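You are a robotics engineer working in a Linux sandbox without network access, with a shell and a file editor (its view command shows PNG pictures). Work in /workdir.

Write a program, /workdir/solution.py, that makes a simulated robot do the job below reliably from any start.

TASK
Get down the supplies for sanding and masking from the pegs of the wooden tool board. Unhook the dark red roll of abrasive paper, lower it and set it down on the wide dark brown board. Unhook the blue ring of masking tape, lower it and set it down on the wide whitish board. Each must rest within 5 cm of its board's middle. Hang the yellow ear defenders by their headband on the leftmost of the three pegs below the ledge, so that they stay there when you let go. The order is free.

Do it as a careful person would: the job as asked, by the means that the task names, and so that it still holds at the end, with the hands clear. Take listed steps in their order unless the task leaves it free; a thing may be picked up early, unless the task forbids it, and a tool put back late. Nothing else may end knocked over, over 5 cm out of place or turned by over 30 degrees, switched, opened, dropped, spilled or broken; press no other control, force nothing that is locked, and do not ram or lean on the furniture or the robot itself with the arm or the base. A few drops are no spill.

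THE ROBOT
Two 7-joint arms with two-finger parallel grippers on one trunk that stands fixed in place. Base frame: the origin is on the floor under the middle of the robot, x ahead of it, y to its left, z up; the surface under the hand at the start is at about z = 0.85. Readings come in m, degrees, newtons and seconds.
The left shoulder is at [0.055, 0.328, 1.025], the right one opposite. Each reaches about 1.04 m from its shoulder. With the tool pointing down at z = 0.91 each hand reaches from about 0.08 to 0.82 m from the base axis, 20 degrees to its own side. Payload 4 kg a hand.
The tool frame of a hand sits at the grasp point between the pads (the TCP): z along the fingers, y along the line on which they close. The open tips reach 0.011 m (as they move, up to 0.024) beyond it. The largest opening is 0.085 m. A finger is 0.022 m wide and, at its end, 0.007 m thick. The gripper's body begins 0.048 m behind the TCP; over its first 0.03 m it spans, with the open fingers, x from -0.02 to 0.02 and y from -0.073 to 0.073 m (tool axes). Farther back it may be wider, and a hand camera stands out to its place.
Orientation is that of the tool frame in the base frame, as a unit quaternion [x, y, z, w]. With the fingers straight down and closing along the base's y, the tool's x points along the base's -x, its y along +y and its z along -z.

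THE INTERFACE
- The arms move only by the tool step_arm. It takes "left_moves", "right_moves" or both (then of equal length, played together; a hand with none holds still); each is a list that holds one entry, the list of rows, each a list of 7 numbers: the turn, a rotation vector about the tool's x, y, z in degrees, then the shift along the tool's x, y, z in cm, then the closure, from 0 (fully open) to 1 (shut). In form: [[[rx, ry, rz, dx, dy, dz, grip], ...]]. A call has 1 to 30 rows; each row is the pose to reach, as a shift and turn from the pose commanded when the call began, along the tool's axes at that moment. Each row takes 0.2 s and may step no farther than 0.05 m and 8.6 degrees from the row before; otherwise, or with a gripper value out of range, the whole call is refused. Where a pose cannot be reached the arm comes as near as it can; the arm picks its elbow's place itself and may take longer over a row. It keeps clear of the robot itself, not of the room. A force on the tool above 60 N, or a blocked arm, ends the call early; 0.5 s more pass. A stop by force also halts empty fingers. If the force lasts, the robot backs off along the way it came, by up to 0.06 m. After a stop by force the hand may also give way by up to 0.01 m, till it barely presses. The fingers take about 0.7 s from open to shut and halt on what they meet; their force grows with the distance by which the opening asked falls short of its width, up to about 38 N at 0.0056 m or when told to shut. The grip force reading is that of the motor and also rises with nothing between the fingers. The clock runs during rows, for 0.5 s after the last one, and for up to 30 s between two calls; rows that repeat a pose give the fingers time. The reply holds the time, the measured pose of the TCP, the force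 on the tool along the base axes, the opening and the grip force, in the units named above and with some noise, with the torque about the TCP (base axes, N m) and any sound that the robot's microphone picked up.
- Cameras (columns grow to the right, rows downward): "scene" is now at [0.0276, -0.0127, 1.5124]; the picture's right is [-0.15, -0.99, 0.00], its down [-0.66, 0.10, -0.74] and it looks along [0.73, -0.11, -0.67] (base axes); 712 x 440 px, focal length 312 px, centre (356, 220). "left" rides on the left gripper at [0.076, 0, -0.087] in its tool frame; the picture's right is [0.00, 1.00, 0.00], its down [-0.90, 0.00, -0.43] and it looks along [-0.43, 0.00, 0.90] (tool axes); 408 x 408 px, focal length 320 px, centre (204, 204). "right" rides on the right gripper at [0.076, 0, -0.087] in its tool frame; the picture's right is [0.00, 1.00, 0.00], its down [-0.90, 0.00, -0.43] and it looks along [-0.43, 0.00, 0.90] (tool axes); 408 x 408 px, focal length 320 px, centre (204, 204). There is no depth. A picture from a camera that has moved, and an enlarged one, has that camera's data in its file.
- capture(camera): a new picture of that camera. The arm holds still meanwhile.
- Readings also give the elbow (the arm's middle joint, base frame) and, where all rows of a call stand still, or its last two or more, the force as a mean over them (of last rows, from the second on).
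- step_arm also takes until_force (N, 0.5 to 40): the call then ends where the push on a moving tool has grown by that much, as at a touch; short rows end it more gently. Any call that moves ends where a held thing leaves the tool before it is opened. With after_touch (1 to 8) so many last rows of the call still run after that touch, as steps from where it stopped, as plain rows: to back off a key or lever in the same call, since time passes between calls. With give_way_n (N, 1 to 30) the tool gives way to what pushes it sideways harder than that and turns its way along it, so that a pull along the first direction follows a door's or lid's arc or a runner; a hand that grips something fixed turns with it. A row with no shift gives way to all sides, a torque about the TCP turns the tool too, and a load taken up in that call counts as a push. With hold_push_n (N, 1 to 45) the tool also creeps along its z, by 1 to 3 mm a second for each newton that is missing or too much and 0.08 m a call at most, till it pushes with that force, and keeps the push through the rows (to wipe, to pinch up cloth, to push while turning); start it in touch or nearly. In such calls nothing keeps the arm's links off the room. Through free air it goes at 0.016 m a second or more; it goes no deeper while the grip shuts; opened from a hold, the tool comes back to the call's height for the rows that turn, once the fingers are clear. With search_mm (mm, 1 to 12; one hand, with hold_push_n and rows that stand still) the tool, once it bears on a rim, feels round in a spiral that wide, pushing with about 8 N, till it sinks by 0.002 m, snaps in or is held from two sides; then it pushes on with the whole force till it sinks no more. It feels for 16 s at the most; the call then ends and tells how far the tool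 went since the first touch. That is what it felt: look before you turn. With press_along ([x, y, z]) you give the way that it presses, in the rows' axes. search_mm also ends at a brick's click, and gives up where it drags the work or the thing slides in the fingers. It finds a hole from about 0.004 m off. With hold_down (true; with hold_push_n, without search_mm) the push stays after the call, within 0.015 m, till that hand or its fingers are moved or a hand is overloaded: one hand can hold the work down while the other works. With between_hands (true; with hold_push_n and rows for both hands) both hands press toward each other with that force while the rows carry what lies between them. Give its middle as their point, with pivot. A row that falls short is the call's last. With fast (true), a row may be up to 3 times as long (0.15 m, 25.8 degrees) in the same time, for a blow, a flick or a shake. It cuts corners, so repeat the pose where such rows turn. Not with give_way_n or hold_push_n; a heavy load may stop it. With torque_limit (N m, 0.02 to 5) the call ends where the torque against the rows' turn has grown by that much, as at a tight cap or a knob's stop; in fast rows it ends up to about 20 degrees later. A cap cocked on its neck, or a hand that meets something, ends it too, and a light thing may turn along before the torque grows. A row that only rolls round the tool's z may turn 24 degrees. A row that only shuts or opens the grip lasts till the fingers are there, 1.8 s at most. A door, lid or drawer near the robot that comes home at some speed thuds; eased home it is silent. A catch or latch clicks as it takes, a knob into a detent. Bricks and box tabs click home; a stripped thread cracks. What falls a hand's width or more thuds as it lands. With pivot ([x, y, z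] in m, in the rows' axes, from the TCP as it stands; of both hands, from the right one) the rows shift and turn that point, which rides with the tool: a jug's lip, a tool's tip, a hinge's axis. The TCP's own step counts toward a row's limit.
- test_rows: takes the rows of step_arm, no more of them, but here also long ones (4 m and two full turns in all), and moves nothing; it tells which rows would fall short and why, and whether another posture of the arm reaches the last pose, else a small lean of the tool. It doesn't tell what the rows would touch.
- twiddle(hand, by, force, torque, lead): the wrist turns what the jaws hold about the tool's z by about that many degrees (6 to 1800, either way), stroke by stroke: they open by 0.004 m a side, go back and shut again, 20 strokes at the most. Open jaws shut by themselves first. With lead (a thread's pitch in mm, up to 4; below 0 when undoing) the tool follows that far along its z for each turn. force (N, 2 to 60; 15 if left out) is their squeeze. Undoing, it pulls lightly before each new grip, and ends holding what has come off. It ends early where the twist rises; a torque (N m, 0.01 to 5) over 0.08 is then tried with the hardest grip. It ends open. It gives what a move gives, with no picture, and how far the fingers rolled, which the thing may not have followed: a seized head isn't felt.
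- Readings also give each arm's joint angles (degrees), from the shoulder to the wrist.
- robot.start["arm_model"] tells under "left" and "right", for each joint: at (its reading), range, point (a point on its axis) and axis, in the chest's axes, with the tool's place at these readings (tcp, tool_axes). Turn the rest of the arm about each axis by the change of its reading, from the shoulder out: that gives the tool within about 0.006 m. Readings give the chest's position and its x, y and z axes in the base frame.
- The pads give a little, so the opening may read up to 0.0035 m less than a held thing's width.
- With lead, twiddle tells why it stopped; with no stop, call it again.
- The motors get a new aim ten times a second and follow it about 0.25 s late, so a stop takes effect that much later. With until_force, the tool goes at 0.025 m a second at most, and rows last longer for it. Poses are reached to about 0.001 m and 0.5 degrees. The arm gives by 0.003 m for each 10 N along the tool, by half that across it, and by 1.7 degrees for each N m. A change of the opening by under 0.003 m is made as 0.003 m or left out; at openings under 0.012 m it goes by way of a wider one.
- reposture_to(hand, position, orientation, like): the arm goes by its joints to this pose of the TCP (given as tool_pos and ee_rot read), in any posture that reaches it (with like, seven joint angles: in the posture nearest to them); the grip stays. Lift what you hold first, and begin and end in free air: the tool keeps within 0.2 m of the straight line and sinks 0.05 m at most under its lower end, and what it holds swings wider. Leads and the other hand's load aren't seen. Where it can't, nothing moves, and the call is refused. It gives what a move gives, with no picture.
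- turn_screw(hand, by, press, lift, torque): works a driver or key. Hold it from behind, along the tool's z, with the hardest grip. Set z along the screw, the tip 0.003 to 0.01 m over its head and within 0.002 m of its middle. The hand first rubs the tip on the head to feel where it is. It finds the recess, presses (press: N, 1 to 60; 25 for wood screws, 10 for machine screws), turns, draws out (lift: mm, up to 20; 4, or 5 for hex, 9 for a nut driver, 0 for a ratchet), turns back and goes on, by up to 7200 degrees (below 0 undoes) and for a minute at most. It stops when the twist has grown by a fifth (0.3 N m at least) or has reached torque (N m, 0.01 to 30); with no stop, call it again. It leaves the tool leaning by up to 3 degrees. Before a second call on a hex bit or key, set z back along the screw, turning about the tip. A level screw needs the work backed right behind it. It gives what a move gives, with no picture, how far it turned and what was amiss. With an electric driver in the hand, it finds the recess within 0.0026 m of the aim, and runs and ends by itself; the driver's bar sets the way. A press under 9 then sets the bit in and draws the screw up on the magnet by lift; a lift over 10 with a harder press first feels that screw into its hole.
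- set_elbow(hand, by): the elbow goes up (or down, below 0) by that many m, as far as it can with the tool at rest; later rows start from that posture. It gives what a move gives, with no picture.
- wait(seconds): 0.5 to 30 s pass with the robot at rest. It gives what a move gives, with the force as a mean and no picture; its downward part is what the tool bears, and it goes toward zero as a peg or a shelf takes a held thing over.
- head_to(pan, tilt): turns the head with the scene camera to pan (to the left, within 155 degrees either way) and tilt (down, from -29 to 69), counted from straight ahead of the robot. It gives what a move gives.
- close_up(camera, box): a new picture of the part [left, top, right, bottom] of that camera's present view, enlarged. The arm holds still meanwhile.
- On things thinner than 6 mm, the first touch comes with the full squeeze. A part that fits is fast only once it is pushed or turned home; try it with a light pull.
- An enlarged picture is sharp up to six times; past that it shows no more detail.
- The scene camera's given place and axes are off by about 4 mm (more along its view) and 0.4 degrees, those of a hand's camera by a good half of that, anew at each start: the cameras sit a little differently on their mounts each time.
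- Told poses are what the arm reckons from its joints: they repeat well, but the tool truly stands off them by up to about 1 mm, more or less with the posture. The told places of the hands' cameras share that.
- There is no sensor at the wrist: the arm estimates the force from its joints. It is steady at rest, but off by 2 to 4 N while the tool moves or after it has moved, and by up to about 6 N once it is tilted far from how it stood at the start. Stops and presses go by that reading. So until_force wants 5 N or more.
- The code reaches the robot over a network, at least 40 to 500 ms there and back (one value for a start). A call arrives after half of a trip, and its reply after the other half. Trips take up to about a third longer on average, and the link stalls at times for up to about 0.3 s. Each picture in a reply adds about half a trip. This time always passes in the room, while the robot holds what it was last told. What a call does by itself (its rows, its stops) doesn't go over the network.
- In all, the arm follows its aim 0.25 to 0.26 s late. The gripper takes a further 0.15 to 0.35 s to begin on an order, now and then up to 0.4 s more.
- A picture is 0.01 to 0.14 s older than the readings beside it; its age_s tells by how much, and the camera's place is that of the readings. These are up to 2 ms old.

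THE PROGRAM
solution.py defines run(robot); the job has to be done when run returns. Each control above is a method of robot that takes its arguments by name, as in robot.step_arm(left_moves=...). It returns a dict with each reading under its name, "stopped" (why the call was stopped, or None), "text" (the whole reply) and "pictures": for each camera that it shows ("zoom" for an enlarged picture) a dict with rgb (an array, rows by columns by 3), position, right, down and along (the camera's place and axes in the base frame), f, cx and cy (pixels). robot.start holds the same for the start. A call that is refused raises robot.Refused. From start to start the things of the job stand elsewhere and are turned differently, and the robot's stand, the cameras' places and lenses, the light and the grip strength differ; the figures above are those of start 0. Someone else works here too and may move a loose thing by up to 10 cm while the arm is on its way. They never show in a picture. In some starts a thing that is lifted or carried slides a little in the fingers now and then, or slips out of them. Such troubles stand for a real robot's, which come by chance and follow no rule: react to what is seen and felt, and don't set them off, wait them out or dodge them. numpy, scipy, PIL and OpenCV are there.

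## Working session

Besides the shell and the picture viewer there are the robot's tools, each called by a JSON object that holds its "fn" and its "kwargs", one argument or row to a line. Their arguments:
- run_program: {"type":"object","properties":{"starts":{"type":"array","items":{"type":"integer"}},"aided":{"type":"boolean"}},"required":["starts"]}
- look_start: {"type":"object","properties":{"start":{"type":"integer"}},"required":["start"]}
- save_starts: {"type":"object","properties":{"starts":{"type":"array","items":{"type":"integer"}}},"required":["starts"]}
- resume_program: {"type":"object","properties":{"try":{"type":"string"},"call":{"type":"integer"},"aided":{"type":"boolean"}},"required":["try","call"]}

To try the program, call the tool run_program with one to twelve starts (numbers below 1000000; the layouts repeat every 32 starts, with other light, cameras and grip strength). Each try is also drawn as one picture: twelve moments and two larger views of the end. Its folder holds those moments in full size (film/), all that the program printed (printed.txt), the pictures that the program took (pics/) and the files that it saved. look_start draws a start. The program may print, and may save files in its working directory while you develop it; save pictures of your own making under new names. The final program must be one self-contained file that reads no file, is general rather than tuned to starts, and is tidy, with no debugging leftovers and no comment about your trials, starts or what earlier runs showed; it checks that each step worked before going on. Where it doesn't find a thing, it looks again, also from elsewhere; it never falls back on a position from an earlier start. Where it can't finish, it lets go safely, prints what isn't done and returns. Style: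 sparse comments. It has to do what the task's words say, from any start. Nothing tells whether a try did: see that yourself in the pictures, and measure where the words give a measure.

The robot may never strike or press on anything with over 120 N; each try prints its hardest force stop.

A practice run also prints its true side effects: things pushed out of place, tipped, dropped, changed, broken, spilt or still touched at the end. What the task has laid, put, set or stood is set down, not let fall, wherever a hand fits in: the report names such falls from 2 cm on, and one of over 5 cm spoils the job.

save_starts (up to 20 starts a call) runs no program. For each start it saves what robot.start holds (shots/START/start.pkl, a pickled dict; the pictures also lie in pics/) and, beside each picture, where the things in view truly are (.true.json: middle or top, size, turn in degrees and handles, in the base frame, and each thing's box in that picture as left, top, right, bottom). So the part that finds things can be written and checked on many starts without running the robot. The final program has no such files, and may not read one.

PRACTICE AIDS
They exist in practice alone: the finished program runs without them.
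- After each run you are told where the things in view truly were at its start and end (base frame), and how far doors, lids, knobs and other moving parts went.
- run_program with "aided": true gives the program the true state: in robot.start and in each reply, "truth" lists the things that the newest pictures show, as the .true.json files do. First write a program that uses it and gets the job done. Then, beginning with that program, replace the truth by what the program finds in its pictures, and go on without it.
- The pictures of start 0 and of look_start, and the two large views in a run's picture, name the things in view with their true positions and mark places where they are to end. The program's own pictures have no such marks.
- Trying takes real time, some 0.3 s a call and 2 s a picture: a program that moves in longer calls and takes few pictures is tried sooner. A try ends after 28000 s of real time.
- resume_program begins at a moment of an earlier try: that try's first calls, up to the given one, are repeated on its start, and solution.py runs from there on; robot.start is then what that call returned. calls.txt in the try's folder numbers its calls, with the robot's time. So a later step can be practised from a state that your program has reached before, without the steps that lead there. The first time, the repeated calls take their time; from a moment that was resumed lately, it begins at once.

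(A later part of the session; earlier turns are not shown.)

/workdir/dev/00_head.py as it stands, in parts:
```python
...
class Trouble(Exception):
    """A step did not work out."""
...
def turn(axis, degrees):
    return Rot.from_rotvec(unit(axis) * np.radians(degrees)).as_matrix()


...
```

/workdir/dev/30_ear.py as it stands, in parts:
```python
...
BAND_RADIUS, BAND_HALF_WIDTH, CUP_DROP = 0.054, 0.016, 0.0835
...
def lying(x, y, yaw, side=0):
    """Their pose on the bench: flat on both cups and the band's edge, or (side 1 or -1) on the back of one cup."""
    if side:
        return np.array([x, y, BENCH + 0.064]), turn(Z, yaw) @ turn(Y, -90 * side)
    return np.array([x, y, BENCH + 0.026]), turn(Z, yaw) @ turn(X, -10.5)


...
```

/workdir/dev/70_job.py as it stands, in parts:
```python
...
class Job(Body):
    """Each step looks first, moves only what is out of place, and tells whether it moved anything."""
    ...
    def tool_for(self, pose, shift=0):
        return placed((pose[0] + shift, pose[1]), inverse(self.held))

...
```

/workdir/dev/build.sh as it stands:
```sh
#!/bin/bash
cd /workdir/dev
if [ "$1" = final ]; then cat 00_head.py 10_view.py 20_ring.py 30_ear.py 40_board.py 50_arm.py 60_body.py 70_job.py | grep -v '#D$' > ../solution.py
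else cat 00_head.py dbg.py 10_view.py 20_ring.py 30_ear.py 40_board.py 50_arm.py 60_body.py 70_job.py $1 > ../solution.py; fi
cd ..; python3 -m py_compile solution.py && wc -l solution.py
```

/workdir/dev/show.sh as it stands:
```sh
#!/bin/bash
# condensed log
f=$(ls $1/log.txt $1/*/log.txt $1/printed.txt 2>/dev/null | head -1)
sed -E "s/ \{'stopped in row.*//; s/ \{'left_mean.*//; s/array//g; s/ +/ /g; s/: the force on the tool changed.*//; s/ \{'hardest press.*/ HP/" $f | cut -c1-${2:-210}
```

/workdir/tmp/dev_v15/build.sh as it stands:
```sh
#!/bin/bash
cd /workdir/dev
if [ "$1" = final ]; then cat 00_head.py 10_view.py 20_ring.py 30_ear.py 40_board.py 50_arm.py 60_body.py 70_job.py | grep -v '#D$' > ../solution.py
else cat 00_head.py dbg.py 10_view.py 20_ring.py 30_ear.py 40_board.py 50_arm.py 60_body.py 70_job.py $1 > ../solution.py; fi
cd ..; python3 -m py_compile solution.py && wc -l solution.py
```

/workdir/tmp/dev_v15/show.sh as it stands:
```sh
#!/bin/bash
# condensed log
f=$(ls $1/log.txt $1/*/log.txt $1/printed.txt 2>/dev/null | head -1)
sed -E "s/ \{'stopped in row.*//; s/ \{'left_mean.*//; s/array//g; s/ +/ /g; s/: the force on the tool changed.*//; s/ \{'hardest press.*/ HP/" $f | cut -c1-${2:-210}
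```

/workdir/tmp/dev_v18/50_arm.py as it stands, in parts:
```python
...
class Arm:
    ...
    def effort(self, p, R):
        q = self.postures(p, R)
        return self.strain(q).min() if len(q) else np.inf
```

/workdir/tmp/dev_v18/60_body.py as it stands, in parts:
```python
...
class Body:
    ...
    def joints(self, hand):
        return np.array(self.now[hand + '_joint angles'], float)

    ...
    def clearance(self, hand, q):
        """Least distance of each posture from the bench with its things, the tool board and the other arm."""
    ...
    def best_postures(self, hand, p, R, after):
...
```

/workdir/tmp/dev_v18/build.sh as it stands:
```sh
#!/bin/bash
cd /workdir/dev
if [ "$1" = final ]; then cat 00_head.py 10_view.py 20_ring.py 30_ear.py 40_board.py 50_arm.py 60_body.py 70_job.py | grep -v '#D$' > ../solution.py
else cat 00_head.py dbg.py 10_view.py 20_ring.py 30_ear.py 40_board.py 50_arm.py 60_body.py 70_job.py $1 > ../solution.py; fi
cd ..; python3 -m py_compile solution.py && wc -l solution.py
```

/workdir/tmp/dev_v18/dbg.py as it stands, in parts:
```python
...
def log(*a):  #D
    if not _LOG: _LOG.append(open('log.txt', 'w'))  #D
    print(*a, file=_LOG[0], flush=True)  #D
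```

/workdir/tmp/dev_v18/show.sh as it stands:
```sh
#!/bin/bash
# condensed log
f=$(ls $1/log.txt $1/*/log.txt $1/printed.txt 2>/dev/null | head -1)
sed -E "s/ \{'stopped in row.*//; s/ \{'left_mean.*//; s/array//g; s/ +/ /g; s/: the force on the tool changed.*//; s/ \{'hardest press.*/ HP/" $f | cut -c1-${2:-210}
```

```bash
cd /workdir; dev/show.sh runs/019_start45 170 | grep -v -E "^(refit|sweep)" | head -50; ls runs/019_start45/pics | grep png | tr '\n' ' '
```

```text
board whitish board (1.2598103284835815, ([0.534, 0.06 , 0.87 ]), ([0.1045, 0.9945, 0. ]))
ring masking tape 0.97 [0.5455 0.059 0.8829] [-0.011 -0.0011 0.9999]
board dark brown board (1.3795538459505354, ([ 0.326, -0.304, 0.872]), ([0.3584, 0.9336, 0. ]))
ring abrasive roll 0.92 [ 0.3308 -0.3057 0.8962] [-0.0083 0.0052 1. ]
defenders [0.396 0.1554 0.876 ] [ 0.3042 -0.935 -0.1822] [ 0.0564 -0.1733 0.9833] 0.89 [61.7908 76.6979] 200.27948742909564
plan 1.06 left [-0.3782 -0.9151 -0.1396] [-0.0564 0.1733 -0.9833]
grip left 0.085 0.0853 0.0 [-0.6, -1.9, -3.0] None
go left [0.8018 0.2559 1.2055] q [ 10. 27. -0. 101. -16. -39. 12.] got [ 10. 27. 1. 101. -14. -38. 11.] t 219.5 None
play left 6 [0.8018 0.1459 1.2055] at [0.8021 0.1463 1.2048] F [-3.3, -3.2, -2.3] w 0.0853 t 222.2 
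tip [0.9268 0.1999 1.2255] 0.21741648 was [0.9218 0.2009 1.2255]
play left 3 [0.7521 0.1463 1.2048] at [0.7519 0.1454 1.2056] F [-5.4, -3.3, -2.2] w 0.0853 t 224.3 
go left [0.3857 0.0793 1.0305] q [ 42. 22. 0. 83. 5. 84. -21.] got [ 42. 21. 1. 84. 5. 84. -20.] t 231.9 None
track [0.3898 0.1596 0.876 ] [ 0.3068 -0.9342 -0.1822] [ 0.0569 -0.1731 0.9833] [0.95]
grip left 0.03 0.0296 0.1 [-1.2, -1.6, -3.1] None
play left 4 [0.3756 0.0956 0.9617] at [0.3758 0.0957 0.9614] F [-0.9, -2.0, -1.3] w 0.0296 t 236.6 
track [0.3898 0.1596 0.876 ] [ 0.3068 -0.9342 -0.1822] [ 0.0569 -0.1731 0.9833] [0.95, 0.98]
play left 2 [0.3733 0.1025 0.9223] at [0.3728 0.1033 0.9222] F [-0.8, -0.6, -0.5] w 0.0296 t 239.0 
track [0.3896 0.1596 0.876 ] [ 0.3068 -0.9342 -0.1822] [ 0.0569 -0.1731 0.9833] [0.94, 0.98, 0.97]
play left 2 [0.3729 0.1032 0.9184] at [0.373 0.1027 0.9189] F [-1.0, 0.2, -0.4] w 0.0296 t 241.9 
play left 10 [0.3708 0.1095 0.883 ] at [0.3706 0.1093 0.8829] F [-0.5, -0.5, -0.9] w 0.0296 t 244.8 
grip left 0 0.0104 23.9 [-0.5, -0.2, -0.7] None
play left 12 [0.4508 0.1094 1.0132] at [0.4509 0.1095 1.0132] F [-1.6, -1.4, -5.3] w 0.0104 t 250.0 
held [-0.0034 -0.0521 0.0126] 0.0059 [ 0.5758 -1.3341 -1.2671] 0.96
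aim (-9.266790865970084, 2, 0, 0.026, 0.0264, 0.7)
play left 17 [ 0.6457 -0.0098 1.1295] at [ 0.6451 -0.0126 1.1285] F [-1.3, 0.4, -4.8] w 0.0104 t 255.0 
play left 18 [0.771 0.1682 1.2651] at [0.7714 0.1688 1.2645] F [-4.3, -4.5, -5.2] w 0.0104 t 259.5 
held [-0.0032 -0.0521 0.0132] 0.0009 [0.0644 0.3519 0.1653] 0.99
aim (-9.261856823399604, 2, 0, 0.026, 0.0262, 0.7)
play left 5 [0.8644 0.1682 1.252 ] at [0.8652 0.1683 1.2515] F [-5.0, -3.8, -2.4] w 0.0104 t 262.0 
held [-0.0037 -0.052 0.0136] 0.0017 [ 0.3848 0.4458 -0.9201] 0.99
aim (-9.280598864464672, 2, 0, 0.026, 0.027, 0.7)
play left 2 [0.8785 0.1681 1.2498] at [0.8786 0.1678 1.2499] F [-4.7, -2.8, -3.1] w 0.0104 t 264.2 
play left 16 [0.9409 0.1681 1.241 ] at [0.9407 0.1679 1.2407] F [-5.5, -3.0, -5.2] w 0.0104 t 268.2 
play left 2 [0.9377 0.1679 1.2411] at [0.9378 0.1692 1.2417] F [-4.5, -3.5, -5.4] w 0.0104 t 269.5 
play left 10 [0.9377 0.1679 1.2051] at [0.9374 0.1686 1.2214] F [-5.0, -2.9, -1.4] w 0.0104 t 272.1 stopped in row 8 (left hand)
grip left 0.028399999999999998 0.0287 0.0 [-4.8, -3.8, -1.7] None
play left 8 [0.8781 0.1676 1.2298] at [0.878 0.1681 1.2302] F [-5.1, -4.1, -2.6] w 0.0287 t 276.4 
go left [0.7668 0.1999 1.1655] q [ 18. 29. -0. 108. -24. -49. 16.] got [ 19. 29. 1. 108. -24. -49. 16.] t 279.4 None
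grip left 0.085 0.0853 0.2 [-2.3, -3.9, -1.2] None
on_peg [-0.0012 0.0057 0.0029] 0.97 5.126720940763591
go left [0.27 0.4455 1.18 ] q [-29. -10. -0. 91. -0. 99. 29.] got [-26. -10. 2. 91. 0. 99. 28.] t 290.9 None
board whitish board (1.2604991878782001, ([0.534, 0.06 , 0.87 ]), ([0.1045, 0.9945, 0. ]))
ring masking tape 0.97 [0.5455 0.059 0.8829] [-0.0107 -0.0013 0.9999]
board dark brown board (1.3828481946672713, ([ 0.326, -0.3 , 0.872]), ([0.3584, 0.9336, 0. ]))
ring abrasive roll 0.92 [ 0.3304 -0.3053 0.8971] [-0.0083 0.0072 0.9999]
on_peg [-0.0025 -0.0006 0.0062] 0.94 2.286978110041022
121_scene.png 122_zoom.png 123_zoom.png 124_zoom.png 128_left.png 130_left.png 134_left.png 137_left.png 139_left.png 145_left.png 149_left.png 151_left.png 161_left.png 164_scene.png 165_zoom.png 166_zoom.png 167_zoom.png 
```

```bash
cd /workdir; cat > dev/exp6.py <<'E'


# test harness: sets the ear defenders down on one cup the first time
_hook = Job.hook
_S = {}
def hook(self, hand):
    if _S: return _hook(self, hand)
    _S['done'] = 1
    o, a = self.first_seen
    mid = o - a[:, 1] * CUP_DROP / 2
    rest = []
    for yaw in range(0, 360, 15):
        for side in (1, -1):
            p = lying(*(mid + turn(Z, yaw) @ [0, CUP_DROP / 2, 0])[:2], yaw, side)
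            t = self.tool_for(p)
            q = self.best_postures(hand, *t, self.joints(hand))
            if t[0][2] > p[0][2] and len(q): rest.append((self.arms[hand].effort(*t) - 30 * min(self.clearance(hand, q[:1])[0], 0), p))
    rest.sort(key=lambda r: r[0])
    log('INJECT side', [round(r[0], 1) for r in rest])
    self.cargo = self.cargo._replace(resting=[r[1] for r in rest[:3]])
    raise Trouble('test: put on one cup')
Job.hook = hook
E
dev/build.sh exp6.py
```

```text
1435 solution.py
```

{"fn": "run_program", "kwargs": {
  "starts": [34,37,33,45]
}}

```text
start 34: the program ran to its end; ended at 316 s after 160 calls; force stops 0; side effects: none; picture: runs/020_start34/film.png
truly, at the start (base frame, m): abrasive roll middle [0.92, 0.05, 1.207], turned -78.0 degrees; walnut board middle [0.391, -0.124, 0.861], turned 35.0 degrees; masking tape middle [0.922, 0.3, 1.194], turned -103.0 degrees; ash board middle [0.55, 0.13, 0.86], turned -96.0 degrees; ear defenders middle [0.324, 0.146, 0.891], turned 158.0 degrees; left peg top [0.96, 0.3, 1.229], turned -90.0 degrees; right dowel middle [0.57, 0.36, 0.898], slid to 0.0 (shut 0.0, open 0.014); oak rail middle [0.52, -0.4, 0.865], turned -97.0 degrees; dowelled rail middle [0.57, 0.43, 0.87], turned -90.0 degrees; left dowel middle [0.57, 0.5, 0.898], slid to 0.0 (shut 0.0, open 0.014); glue brush middle [0.62, -0.38, 0.857], turned -90.0 degrees; ash offcut middle [0.265, 0.59, 0.862], turned -60.0 degrees; walnut offcut middle [0.33, 0.62, 0.862], turned -90.0 degrees; wood shaving middle [0.49, -0.6, 0.852], turned -128.0 degrees; wooden mallet middle [0.7, 0.41, 0.88], turned -87.0 degrees; glue pot middle [0.7, -0.34, 0.873], turned -90.0 degrees
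truly, at the end (base frame, m): abrasive roll middle [0.396, -0.123, 0.89], turned -155.0 degrees; walnut board middle [0.391, -0.124, 0.861], turned 35.0 degrees; masking tape middle [0.553, 0.128, 0.882], turned -93.0 degrees; ash board middle [0.55, 0.13, 0.86], turned -96.0 degrees; ear defenders middle [0.938, 0.3, 1.144], turned -88.0 degrees; left peg top [0.96, 0.3, 1.229], turned -90.0 degrees; ash offcut middle [0.265, 0.59, 0.862], turned -60.0 degrees; walnut offcut middle [0.33, 0.62, 0.862], turned -90.0 degrees; oak rail middle [0.52, -0.4, 0.865], turned -97.0 degrees; left dowel middle [0.57, 0.5, 0.898], slid to 0.0 (shut 0.0, open 0.014); right dowel middle [0.57, 0.36, 0.898], slid to 0.0 (shut 0.0, open 0.014); walnut block middle [0.43, 0.68, 0.867], turned -96.0 degrees; wood shaving middle [0.49, -0.6, 0.852], turned -128.0 degrees; dowelled rail middle [0.57, 0.43, 0.87], turned -90.0 degrees
truly, parts that move: right dowel slides from 0 (shut) to 14 (open) mm: 0 at the start, 0 to 0 on the way, 0 at the end; left dowel slides from 0 (shut) to 14 (open) mm: 0 at the start, 0 to 0 on the way, 0 at the end; middle bench drawer slides from 0 (shut) to 360 (open) mm: 0 at the start, 0 to 0 on the way, 0 at the end; drill feed lever turns from 0 (shut) to 100 (open) degrees: -0 at the start, -0 to -0 on the way, -0 at the end
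ear defenders onto the leftmost peg: test: put on one cup
ear defenders onto the leftmost peg: they stood on one cup and have to be laid flat first
All done.

start 37: the program ran to its end; ended at 409 s after 181 calls; force stops 0; side effects: none; picture: runs/020_start37/film.png
truly, at the start (base frame, m): abrasive roll middle [0.92, -0.35, 1.207], turned -78.0 degrees; walnut board middle [0.502, -0.569, 0.861], turned 8.0 degrees; masking tape middle [0.922, -0.1, 1.194], turned -103.0 degrees; ash board middle [0.55, -0.27, 0.86], turned -96.0 degrees; ear defenders middle [0.324, -0.156, 0.891], turned -30.0 degrees; left peg top [0.96, -0.1, 1.229], turned -90.0 degrees; walnut block middle [0.43, 0.28, 0.867], turned -96.0 degrees; ash block middle [0.45, 0.42, 0.867], turned -82.0 degrees; walnut offcut middle [0.33, 0.22, 0.862], turned -90.0 degrees; ash offcut middle [0.265, 0.19, 0.862], turned -60.0 degrees; left dowel middle [0.57, 0.1, 0.898], slid to 0.0 (shut 0.0, open 0.014); sanding block middle [0.68, -0.25, 0.865], turned -73.0 degrees; felt polishing block middle [0.7, -0.42, 0.871], turned -57.0 degrees; dowelled rail middle [0.57, 0.03, 0.87], turned -90.0 degrees
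truly, at the end (base frame, m): abrasive roll middle [0.503, -0.567, 0.89], turned 176.0 degrees; walnut board middle [0.502, -0.569, 0.861], turned 8.0 degrees; masking tape middle [0.553, -0.271, 0.882], turned -92.0 degrees; ash board middle [0.55, -0.27, 0.86], turned -96.0 degrees; ear defenders middle [0.942, -0.101, 1.143], turned -79.0 degrees; left peg top [0.96, -0.1, 1.229], turned -90.0 degrees; ash block middle [0.45, 0.42, 0.867], turned -82.0 degrees; walnut block middle [0.43, 0.28, 0.867], turned -96.0 degrees; walnut offcut middle [0.33, 0.22, 0.862], turned -90.0 degrees; ash offcut middle [0.265, 0.19, 0.862], turned -60.0 degrees
truly, parts that move: left dowel slides from 0 (shut) to 14 (open) mm: 0 at the start, 0 to 0 on the way, 0 at the end; middle bench drawer slides from 0 (shut) to 360 (open) mm: 0 at the start, 0 to 0 on the way, 0 at the end; left bench drawer slides from 0 (shut) to 360 (open) mm: 0 at the start, 0 to 0 on the way, 0 at the end; drill guard turns from 0 (shut) to 100 (open) degrees: 0 at the start, 0 to 0 on the way, 0 at the end; drill chuck turns from 0 (shut) to 360 (open) degrees: 0 at the start, 0 to 0 on the way, 0 at the end
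ear defenders onto the leftmost peg: test: put on one cup
ear defenders onto the leftmost peg: they stood on one cup and have to be laid flat first
All done.

start 33: the program ran to its end; ended at 369 s after 180 calls; force stops 0; side effects: none; picture: runs/020_start33/film.png
truly, at the start (base frame, m): abrasive roll middle [0.92, -0.05, 1.207], turned -78.0 degrees; walnut board middle [0.409, -0.167, 0.861], turned -48.0 degrees; masking tape middle [0.922, 0.2, 1.194], turned -103.0 degrees; ash board middle [0.404, 0.073, 0.86], turned -173.0 degrees; ear defenders middle [0.322, 0.284, 0.891], turned 148.0 degrees; left peg top [0.96, 0.2, 1.229], turned -90.0 degrees; left dowel middle [0.57, 0.4, 0.898], slid to 0.0 (shut 0.0, open 0.014); right dowel middle [0.57, 0.26, 0.898], slid to 0.0 (shut 0.0, open 0.014); dowelled rail middle [0.57, 0.33, 0.87], turned -90.0 degrees; ash offcut middle [0.265, 0.49, 0.862], turned -60.0 degrees; walnut offcut middle [0.33, 0.52, 0.862], turned -90.0 degrees; oak rail middle [0.52, -0.5, 0.865], turned -97.0 degrees; walnut block middle [0.43, 0.58, 0.867], turned -96.0 degrees; glue brush middle [0.62, -0.48, 0.857], turned -90.0 degrees; wooden mallet middle [0.7, 0.31, 0.88], turned -87.0 degrees; glue pot middle [0.7, -0.44, 0.873], turned -90.0 degrees
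truly, at the end (base frame, m): abrasive roll middle [0.409, -0.166, 0.89], turned -58.0 degrees; walnut board middle [0.409, -0.167, 0.861], turned -48.0 degrees; masking tape middle [0.405, 0.073, 0.882], turned -169.0 degrees; ash board middle [0.404, 0.073, 0.86], turned -173.0 degrees; ear defenders middle [0.938, 0.2, 1.144], turned -97.0 degrees; left peg top [0.96, 0.2, 1.229], turned -90.0 degrees; ash offcut middle [0.265, 0.49, 0.862], turned -60.0 degrees; walnut offcut middle [0.33, 0.52, 0.862], turned -90.0 degrees; walnut block middle [0.43, 0.58, 0.867], turned -96.0 degrees; oak rail middle [0.52, -0.5, 0.865], turned -97.0 degrees; left dowel middle [0.57, 0.4, 0.898], slid to 0.0 (shut 0.0, open 0.014); drill guard middle [0.602, 0.702, 1.189], turned to 0.0 degrees (shut 0.0, open 100.0); dowelled rail middle [0.57, 0.33, 0.87], turned -90.0 degrees
truly, parts that move: left dowel slides from 0 (shut) to 14 (open) mm: 0 at the start, 0 to 0 on the way, 0 at the end; right dowel slides from 0 (shut) to 14 (open) mm: 0 at the start, 0 to 0 on the way, 0 at the end; drill guard turns from 0 (shut) to 100 (open) degrees: 0 at the start, 0 to 0 on the way, 0 at the end; left bench drawer slides from 0 (shut) to 360 (open) mm: 0 at the start, 0 to 0 on the way, 0 at the end
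ear defenders onto the leftmost peg: it is no longer where it was
ear defenders onto the leftmost peg: test: put on one cup
ear defenders onto the leftmost peg: they stood on one cup and have to be laid flat first
All done.

start 45: the program ran to its end; ended at 465 s after 218 calls; force stops 0; side effects: ear defenders is still touched; picture: runs/020_start45/film.png
truly, at the start (base frame, m): abrasive roll middle [0.92, -0.05, 1.207], turned -78.0 degrees; walnut board middle [0.331, -0.304, 0.861], turned 70.0 degrees; masking tape middle [0.922, 0.2, 1.194], turned -103.0 degrees; ash board middle [0.538, 0.062, 0.86], turned -96.0 degrees; ear defenders middle [0.308, 0.21, 0.891], turned -179.0 degrees; left peg top [0.96, 0.2, 1.229], turned -90.0 degrees; left dowel middle [0.57, 0.4, 0.898], slid to 0.0 (shut 0.0, open 0.014); right dowel middle [0.57, 0.26, 0.898], slid to 0.0 (shut 0.0, open 0.014); dowelled rail middle [0.57, 0.33, 0.87], turned -90.0 degrees; ash offcut middle [0.265, 0.49, 0.862], turned -60.0 degrees; walnut offcut middle [0.33, 0.52, 0.862], turned -90.0 degrees; oak rail middle [0.52, -0.5, 0.865], turned -97.0 degrees; walnut block middle [0.43, 0.58, 0.867], turned -96.0 degrees; glue brush middle [0.62, -0.48, 0.857], turned -90.0 degrees; wooden mallet middle [0.7, 0.31, 0.88], turned -87.0 degrees; glue pot middle [0.7, -0.44, 0.873], turned -90.0 degrees
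truly, at the end (base frame, m): abrasive roll middle [0.332, -0.305, 0.89], turned -120.0 degrees; walnut board middle [0.331, -0.304, 0.861], turned 70.0 degrees; masking tape middle [0.541, 0.062, 0.882], turned -85.0 degrees; ash board middle [0.538, 0.062, 0.86], turned -96.0 degrees; left peg top [0.96, 0.2, 1.229], turned -90.0 degrees; ash offcut middle [0.265, 0.49, 0.862], turned -60.0 degrees; walnut offcut middle [0.33, 0.52, 0.862], turned -90.0 degrees; walnut block middle [0.43, 0.58, 0.867], turned -96.0 degrees; oak rail middle [0.52, -0.5, 0.865], turned -97.0 degrees; left dowel middle [0.57, 0.4, 0.898], slid to 0.0 (shut 0.0, open 0.014); drill guard middle [0.602, 0.702, 1.189], turned to 0.0 degrees (shut 0.0, open 100.0); dowelled rail middle [0.57, 0.33, 0.87], turned -90.0 degrees
truly, parts that move: left dowel slides from 0 (shut) to 14 (open) mm: 0 at the start, 0 to 0 on the way, 0 at the end; right dowel slides from 0 (shut) to 14 (open) mm: 0 at the start, 0 to 0 on the way, 0 at the end; drill guard turns from 0 (shut) to 100 (open) degrees: 0 at the start, 0 to 0 on the way, 0 at the end; drill chuck turns from 0 (shut) to 360 (open) degrees: 0 at the start, 0 to 0 on the way, 0 at the end; middle bench drawer slides from 0 (shut) to 360 (open) mm: 0 at the start, 0 to 0 on the way, 0 at the end; left bench drawer slides from 0 (shut) to 360 (open) mm: 0 at the start, 0 to 0 on the way, 0 at the end; drill stop button slides from 0 (shut) to 4 (open) mm: -0 at the start, -0 to -0 on the way, -0 at the end; drill start button slides from 0 (shut) to 4 (open) mm: -0 at the start, -0 to -0 on the way, -0 at the end
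ear defenders onto the leftmost peg: it is no longer where it was
ear defenders onto the leftmost peg: test: put on one cup
ear defenders onto the leftmost peg: it slipped out of the fingers
ear defenders onto the leftmost peg: the ear defenders cannot be found
ear defenders onto the leftmost peg: the ear defenders cannot be found
ear defenders onto the leftmost peg: the ear defenders cannot be found
ear defenders onto the leftmost peg: the ear defenders cannot be found
Not done: ear defenders onto the leftmost peg
```

```bash
cd /workdir; for s in 45; do dev/show.sh runs/020_start$s 170 | grep -v -E "^(refit|sweep)" | sed -n '/INJECT/,$p' | head -52; done; echo; dev/show.sh runs/020_start34 170 | grep -v -E "^(refit|sweep)" | sed -n '/INJECT/,$p' | sed -n '14,56p'; grep -h ^board runs/020*/log.txt | sed -E 's/.*\(([0-9.]+), array\(\[([^]]*)\].*/\1 \2/' | cut -c1-4,18- | tr '\n' '|'
```

```text
INJECT side [3.3, 3.3, 3.5, 3.6, 4.0, 4.0, 4.0, 4.2, 4.5, 4.6, 5.5, 5.5, 5.8]
TROUBLE at t 221.2 ear defenders onto the leftmost peg test: put on one cup
held [-0. -0.0525 0.0074] 0.0114 [4.6636 2.0217 2.5551] 0.96
aside [0.3483 0.1924 0.914 ] [ 0.866 -0.5 0. ]
play left 16 [0.2618 0.1843 1.0705] at [0.2944 0.1777 1.0371] F [-1.6, -3.1, -1.8] w 0.0 t 225.1 stopped in row 12 (left hand): the held thing left the tool; the commande
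TROUBLE at t 225.1 ear defenders onto the leftmost peg it slipped out of the fingers
grip left 0.085 0.0853 0.1 [-1.4, -3.3, -1.7] None
go left [0.27 0.4455 1.18 ] q [-11. -10. 13. 91. 2. 99. 25.] got [-10. -11. 15. 91. 3. 99. 24.] t 232.9 None
defenders [0.811 0.9639 0.876 ] [ 0.5947 -0.783 -0.1822] [ 0.1102 -0.1451 0.9833] 1.0 [69.2952 0. ] 0.0
defenders [ 0.8361 -0.1324 0.914 ] [ 0.9814 -0.1919 0. ] [0.1919 0.9814 0. ] 0.0 [-54.4386 -50.8889] -272.1928612815849
defenders [ 0.8416 -0.1506 0.914 ] [ 0.9876 -0.157 0. ] [0.157 0.9876 0. ] 0.0 [-52.5846 -48.9012] -262.9232072568565
defenders [ 0.7734 -0.1337 0.914 ] [ 0.9851 -0.1721 0. ] [0.1721 0.9851 0. ] 0.1 [-44.0147 -54.0625] -270.31245917870825
go left [0.4267 0.3008 1.1756] q [ 5. 8. 0. 74. -0. 98. -5.] got [ 4. 8. -0. 74. 0. 98. -4.] t 245.9 None
defenders [0.1638 0.2659 0.8995] [-0.6425 0.6184 -0.4526] [-0.0902 0.5255 0.846 ] 0.26 [ 90.0509 -38.8751] -194.3753905625434
go left [0.6467 0.3008 1.1756] q [ 4. 11. 0. 83. 4. 48. -6.] got [ 4. 11. 0. 82. 3. 48. -5.] t 250.6 None
go left [0.4267 0.0008 1.1756] q [ 42. 27. -0. 47. -0. 106. -42.] got [ 41. 27. -2. 47. 1. 106. -42.] t 255.2 None
defenders [0.2508 0.0524 0.9991] [ 0.4228 -0.5621 0.7108] [ 0.8565 -0.0084 -0.5161] 0.98 [64.3885 -9.8455] -49.2272818614035
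go left [0.6467 0.0008 1.1756] q [ 40. 28. 0. 58. 26. 65. -45.] got [ 40. 28. 0. 57. 26. 65. -44.] t 259.5 None
defenders [ 0.8948 -0.0542 0.876 ] [ 0.685 0.7054 -0.1822] [0.127 0.1307 0.9833] 0.07 [ 9.7739 -65.9436] -329.71780394878124
go left [0.27 0.4455 1.18 ] q [-11. -10. 13. 91. 2. 99. 25.] got [ -9. -11. 15. 91. 3. 99. 24.] t 265.1 None
go right [ 0.4267 -0.2492 1.1756] q [ 12. 9. -0. 73. 0. 98. -12.] got [ 12. 9. 0. 73. 0. 98. -12.] t 268.1 None
go right [ 0.6467 -0.2492 1.1756] q [ 12. 12. -0. 81. 10. 49. -15.] got [ 13. 12. 2. 82. 9. 49. -15.] t 272.2 None
defenders [ 0.8921 -0.0697 0.876 ] [ 0.5908 0.786 -0.1822] [0.1095 0.1457 0.9833] 0.03 [ 18.3994 -62.702 ] -313.50988561358685
go right [ 0.4267 -0.5492 1.1756] q [-31. 16. -0. 63. 0. 100. 31.] got [-30. 16. 1. 63. -0. 100. 31.] t 277.0 None
go right [ 0.6467 -0.5492 1.1756] q [-29. 19. 0. 72. -22. 56. 36.] got [-30. 19. -1. 72. -21. 56. 36.] t 280.9 None
go right [ 0.27 -0.4455 1.18 ] q [-29. -10. -0. 91. 0. 99. 29.] got [-28. -10. 1. 91. 0. 99. 29.] t 284.8 None
TROUBLE at t 284.8 ear defenders onto the leftmost peg the ear defenders cannot be found
defenders [0.8127 0.9648 0.876 ] [ 0.6172 -0.7654 -0.1822] [ 0.1144 -0.1419 0.9833] 1.0 [69.5238 0. ] 0.0
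defenders [ 0.8338 -0.1408 0.9839] [ 0.5541 -0.1463 0.8195] [0.218 0.9756 0.0268] 0.0 [-30.5882 -48.5851] -242.92551885359347
defenders [ 0.8442 -0.0587 0.9129] [0.1682 0.9814 0.093 ] [ 0.4188 -0.1566 0.8945] 0.22 [ 23.9156 -44.2681] -221.34043818378134
defenders [ 0.8433 -0.0555 0.9119] [0.1811 0.9792 0.0919] [ 0.4071 -0.1597 0.8993] 0.22 [ 24.8916 -50.2513] -251.25632692491249
go left [0.4267 0.3008 1.1756] q [ 5. 8. 0. 74. -0. 98. -5.] got [ 5. 8. 0. 74. 0. 98. -4.] t 302.7 None
defenders [0.17 0.2695 0.9053] [-0.61 0.6095 -0.5063] [-0.0714 0.5941 0.8012] 0.24 [ 91.956 -42.7272] -213.63587796870337
go left [0.6467 0.3008 1.1756] q [ 4. 11. 0. 83. 4. 48. -6.] got [ 4. 11. 0. 83. 3. 47. -5.] t 307.4 None
go left [0.4267 0.0008 1.1756] q [ 42. 27. -0. 47. -0. 106. -42.] got [ 41. 26. -1. 48. 0. 105. -42.] t 312.0 None
defenders [0.238 0.0572 0.9859] [ 0.3956 -0.5659 0.7234] [ 0.8776 0.0006 -0.4795] 0.98 [ 67.207 -11.2282] -56.14105435225827
go left [0.6467 0.0008 1.1756] q [ 40. 28. 0. 58. 26. 65. -45.] got [ 41. 28. 2. 58. 25. 64. -44.] t 316.3 None
defenders [ 0.8999 -0.0556 0.8824] [ 0.7224 0.6621 -0.1995] [ 0.3017 -0.0423 0.9525] 0.07 [ 15.4884 -71.9769] -359.8843827439965
go left [0.27 0.4455 1.18 ] q [-11. -10. 13. 91. 2. 99. 25.] got [-10. -10. 14. 91. 3. 99. 24.] t 321.9 None
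go right [ 0.4267 -0.2492 1.1756] q [ 12. 9. -0. 73. 0. 98. -12.] got [ 9. 9. -5. 73. 1. 98. -13.] t 325.0 None
go right [ 0.6467 -0.2492 1.1756] q [ 12. 12. -0. 81. 10. 49. -15.] got [ 9. 12. -3. 81. 11. 49. -16.] t 329.2 None
defenders [ 0.8938 -0.0696 0.876 ] [ 0.6117 0.7698 -0.1822] [0.1134 0.1427 0.9833] 0.03 [ 18.0962 -62.8772] -314.38598272990805
go right [ 0.4267 -0.5492 1.1756] q [-31. 16. -0. 63. 0. 100. 31.] got [-31. 16. 1. 64. -0. 100. 32.] t 333.9 None
go right [ 0.6467 -0.5492 1.1756] q [-29. 19. 0. 72. -22. 56. 36.] got [-30. 19. -2. 72. -21. 56. 36.] t 337.8 None
go right [ 0.27 -0.4455 1.18 ] q [-29. -10. -0. 91. 0. 99. 29.] got [-29. -10. 0. 91. 0. 99. 29.] t 341.6 None
TROUBLE at t 341.6 ear defenders onto the leftmost peg the ear defenders cannot be found
defenders [0.809 0.96 0.876] [ 0.6227 -0.761 -0.1822] [ 0.1154 -0.141 0.9833] 1.0 [69.3062 0. ] 0.0
defenders [ 0.841 -0.1399 0.914 ] [ 0.9739 -0.2269 0. ] [0.2269 0.9739 0. ] 0.0 [-55.1604 -49.2393] -275.80214590115435
defenders [ 0.8569 -0.0609 0.9084] [0.1968 0.9772 0.0791] [ 0.3324 -0.1424 0.9323] 0.23 [ 25.0925 -44.8549] -224.2745388792415
defenders [ 0.8486 -0.0569 0.9096] [0.2298 0.969 0.0904] [ 0.3511 -0.1692 0.9209] 0.22 [ 24.3658 -50.7082] -253.5411442472381
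go left [0.4267 0.3008 1.1756] q [ 5. 8. 0. 74. -0. 98. -5.] got [ 4. 8. -0. 74. 0. 98. -4.] t 359.5 None
defenders [0.1681 0.2675 0.9032] [-0.6292 0.6046 -0.4884] [-0.091 0.5667 0.8189] 0.25 [ 90.7834 -40.1533] -200.76662265909303

go left [0.27 0.4455 1.18 ] q [-29. -10. -0. 91. 0. 99. 29.] got [-26. -10. 2. 90. 0. 99. 28.] t 184.5 None
defenders [0.3642 0.1209 0.914 ] [ 0.8989 -0.4381 0. ] [0.4381 0.8989 0. ] 0.92 [53.4161 83.9634] 190.79569357386214
plan 1.01 left [-0.4381 -0.8989 -0. ] [ 0. 0. -1.]
grip left 0.085 0.0853 0.0 [-0.3, 1.1, 0.0] None
go left [0.8059 0.3538 1.2096] q [ -3. 27. 0. 101. 5. -38. -4.] got [ -4. 26. -1. 101. 5. -37. -3.] t 194.5 None
play left 6 [0.8059 0.2438 1.2096] at [0.8059 0.2451 1.2104] F [-2.8, -0.2, -1.3] w 0.0853 t 196.4 
tip [0.9239 0.2988 1.2296] 0.19100836 was [0.9259 0.2988 1.2296]
play left 3 [0.7559 0.2451 1.2104] at [0.7553 0.2444 1.2097] F [-3.7, 0.0, -1.0] w 0.0853 t 197.7 
go left [0.3726 0.1168 1.1222] q [34. 9. 0. 83. 0. 88. -8.] got [33. 9. -1. 83. 0. 88. -8.] t 205.0 None
track [0.3709 0.1197 0.914 ] [ 0.9046 -0.4263 0. ] [0.4263 0.9046 0. ] [0.92]
grip left 0.052000000000000005 0.0519 0.0 [0.0, -0.4, -0.4] None
play left 4 [0.3794 0.1157 1.0522] at [0.3798 0.1162 1.0514] F [0.1, 0.1, -0.4] w 0.0519 t 208.5 
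track [0.3707 0.1199 0.914 ] [ 0.9047 -0.4262 0. ] [0.4262 0.9047 0. ] [0.92, 0.91]
play left 2 [0.3792 0.1159 1.0122] at [0.3784 0.1159 1.0131] F [-0.6, 0.6, 0.3] w 0.0519 t 210.3 
track [0.3704 0.1197 0.914 ] [ 0.9048 -0.4259 0. ] [0.4259 0.9048 0. ] [0.92, 0.91, 0.9]
play left 2 [0.3789 0.1157 1.0082] at [0.3793 0.1157 1.0075] F [-0.7, 0.1, 0.4] w 0.0519 t 212.3 
play left 9 [0.3789 0.1157 0.9722] at [0.3789 0.1159 0.9727] F [0.0, 1.3, 0.6] w 0.0519 t 214.6 
grip left 0 0.034 36.5 [-0.3, 0.9, 0.0] None
play left 12 [0.4591 0.1161 1.1029] at [0.4594 0.1158 1.1022] F [0.0, 0.0, -3.1] w 0.034 t 219.2 
TROUBLE at t 219.2 ear defenders onto the leftmost peg they stood on one cup and have to be laid flat first
held [-0.007 -0.0016 0.057 ] 0.0071 [2.2002 1.6769 2.4421] 0.99
aside [0.347 0.1184 0.9086] [ 0.6306 -0.7761 0. ]
play left 18 [0.3167 0.0827 1.0718] at [0.3164 0.0827 1.0726] F [-1.7, 0.2, -1.6] w 0.034 t 223.5 
held [-0.0075 -0.0007 0.0567] 0.0035 [-0.9353 -2.1439 -1.4119] 0.99
play left 4 [0.3156 0.0839 1.0116] at [0.3155 0.0836 1.0114] F [-1.2, 1.7, -3.2] w 0.034 t 225.0 
play left 24 [0.3156 0.0839 0.9166] at [0.3161 0.084 0.9459] F [-3.7, -0.2, -2.6] w 0.034 t 229.4 stopped in row 19 (left hand)
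grip left 0.068 0.0685 0.0 [-3.9, -0.4, -1.6] None
play left 8 [0.2781 0.0538 0.9812] at [0.2771 0.0535 0.9806] F [-1.9, 0.6, -0.8] w 0.0685 t 233.3 
grip left 0.085 0.0853 0.0 [-2.0, 0.5, -0.8] None
go left [0.27 0.4455 1.18 ] q [-11. -10. 13. 91. 2. 99. 25.] got [ -9. -10. 15. 91. 3. 99. 24.] t 242.4 None
defenders [0.3683 0.0886 0.876 ] [ 0.7595 -0.6244 -0.1822] [ 0.1408 -0.1157 0.9833] 0.88 [59.2015 71.3837] 189.78678015921724
plan 1.26 left [-0.99 -0.0182 0.1396] [-0.1408 0.1157 -0.9833]
grip left 0.085 0.0853 0.1 [-0.4, -1.2, -1.6] None
go left [0.8039 0.3538 1.2096] q [ -3. 26. 0. 101. 5. -38. -4.] got [ -4. 26. -1. 101. 5. -38. -4.] t 252.4 None
play left 6 [0.8039 0.2438 1.2096] at [0.8039 0.2456 1.2092] F [-3.4, -0.8, -1.4] w 0.0853 t 254.3 
tip [0.9249 0.2988 1.2296] 0.1948349 was [0.9239 0.2988 1.2296]
play left 3 [0.7539 0.2456 1.2092] at [0.7538 0.2444 1.2091] F [-2.8, 1.3, -2.0] w 0.0853 t 255.6 
go left [0.443 0.0705 1.0305] q [30. 30. -9. 70. 5. 91. 51.] got [ 29. 30. -10. 70. 5. 90. 51.] t 263.0 None
track [0.3732 0.0876 0.876 ] [ 0.7606 -0.6231 -0.1822] [ 0.141 -0.1155 0.9833] [0.92]
grip left 0.03 0.03 0.2 [0.4, 1.3, -1.2] None
play left 4 [0.4381 0.0777 0.9617] at [0.4387 0.078 0.9619] F [0.0, 1.4, 1.0] w 0.03 t 266.7 
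track [0.3732 0.0876 0.876 ] [ 0.7605 -0.6233 -0.1822] [ 0.1409 -0.1155 0.9833] [0.92, 0.89]
play left 3 [0.4324 0.0823 0.9223] at [0.4325 0.0828 0.9217] F [-0.2, 1.3, 0.3] w 0.03 t 268.6 
1.544 0.402, 0.076, 0.87 |0.462 0.504, 0.086, 0.87 |1.200.396, 0.074, 0.87 |0.575 0.406, 0.072, 0.87 |0.819 0.404, 0.07 , 0.87 |1.699  0.406, -0.164,  0.872|0.993  0.412, -0.17 ,  0.872|0.85  0.41 , -0.168,  0.872|1.405  0.412, -0.17 ,  0.872|1.166 0.402, 0.076, 0.87 |1.294  0.406, -0.164,  0.872|1.716 0.542, 0.128, 0.87 |1.03 0.552, 0.126, 0.87 |0.727 0.554, 0.128, 0.87 |1.212 0.552, 0.13 , 0.87 |1.775  0.382, -0.124,  0.872|0.638  0.396, -0.122,  0.872|0.4916  0.398, -0.124,  0.872|1.325  0.396, -0.126,  0.872|1.243 0.538, 0.128, 0.87 |1.363  0.382, -0.124,  0.872|1.307  0.55 , -0.268,  0.87 |0.893  0.548, -0.27 ,  0.87 |0.72  0.55 , -0.272,  0.87 |1.136  0.548, -0.27 ,  0.87 |1.611  0.502, -0.564,  0.872|1.036  0.504, -0.57 ,  0.872|0.857  0.502, -0.568,  0.872|1.392  0.5  , -0.57 ,  0.872|0.972  0.546, -0.268,  0.87 |1.16  0.502, -0.564,  0.872|1.77 0.538, 0.06 , 0.87 |0.947 0.536, 0.062, 0.87 |0.625 0.538, 0.064, 0.87 |1.084 0.536, 0.062, 0.87 |1.753  0.326, -0.304,  0.872|0.979  0.328, -0.302,  0.872|0.663  0.33 , -0.304,  0.872|1.33 0.328, -0.302,  0.872|1.252 0.534, 0.06 , 0.87 |1.372  0.326, -0.3  ,  0.872|
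```

```bash
cd /workdir; dev/build.sh
```

```text
1413 solution.py
```

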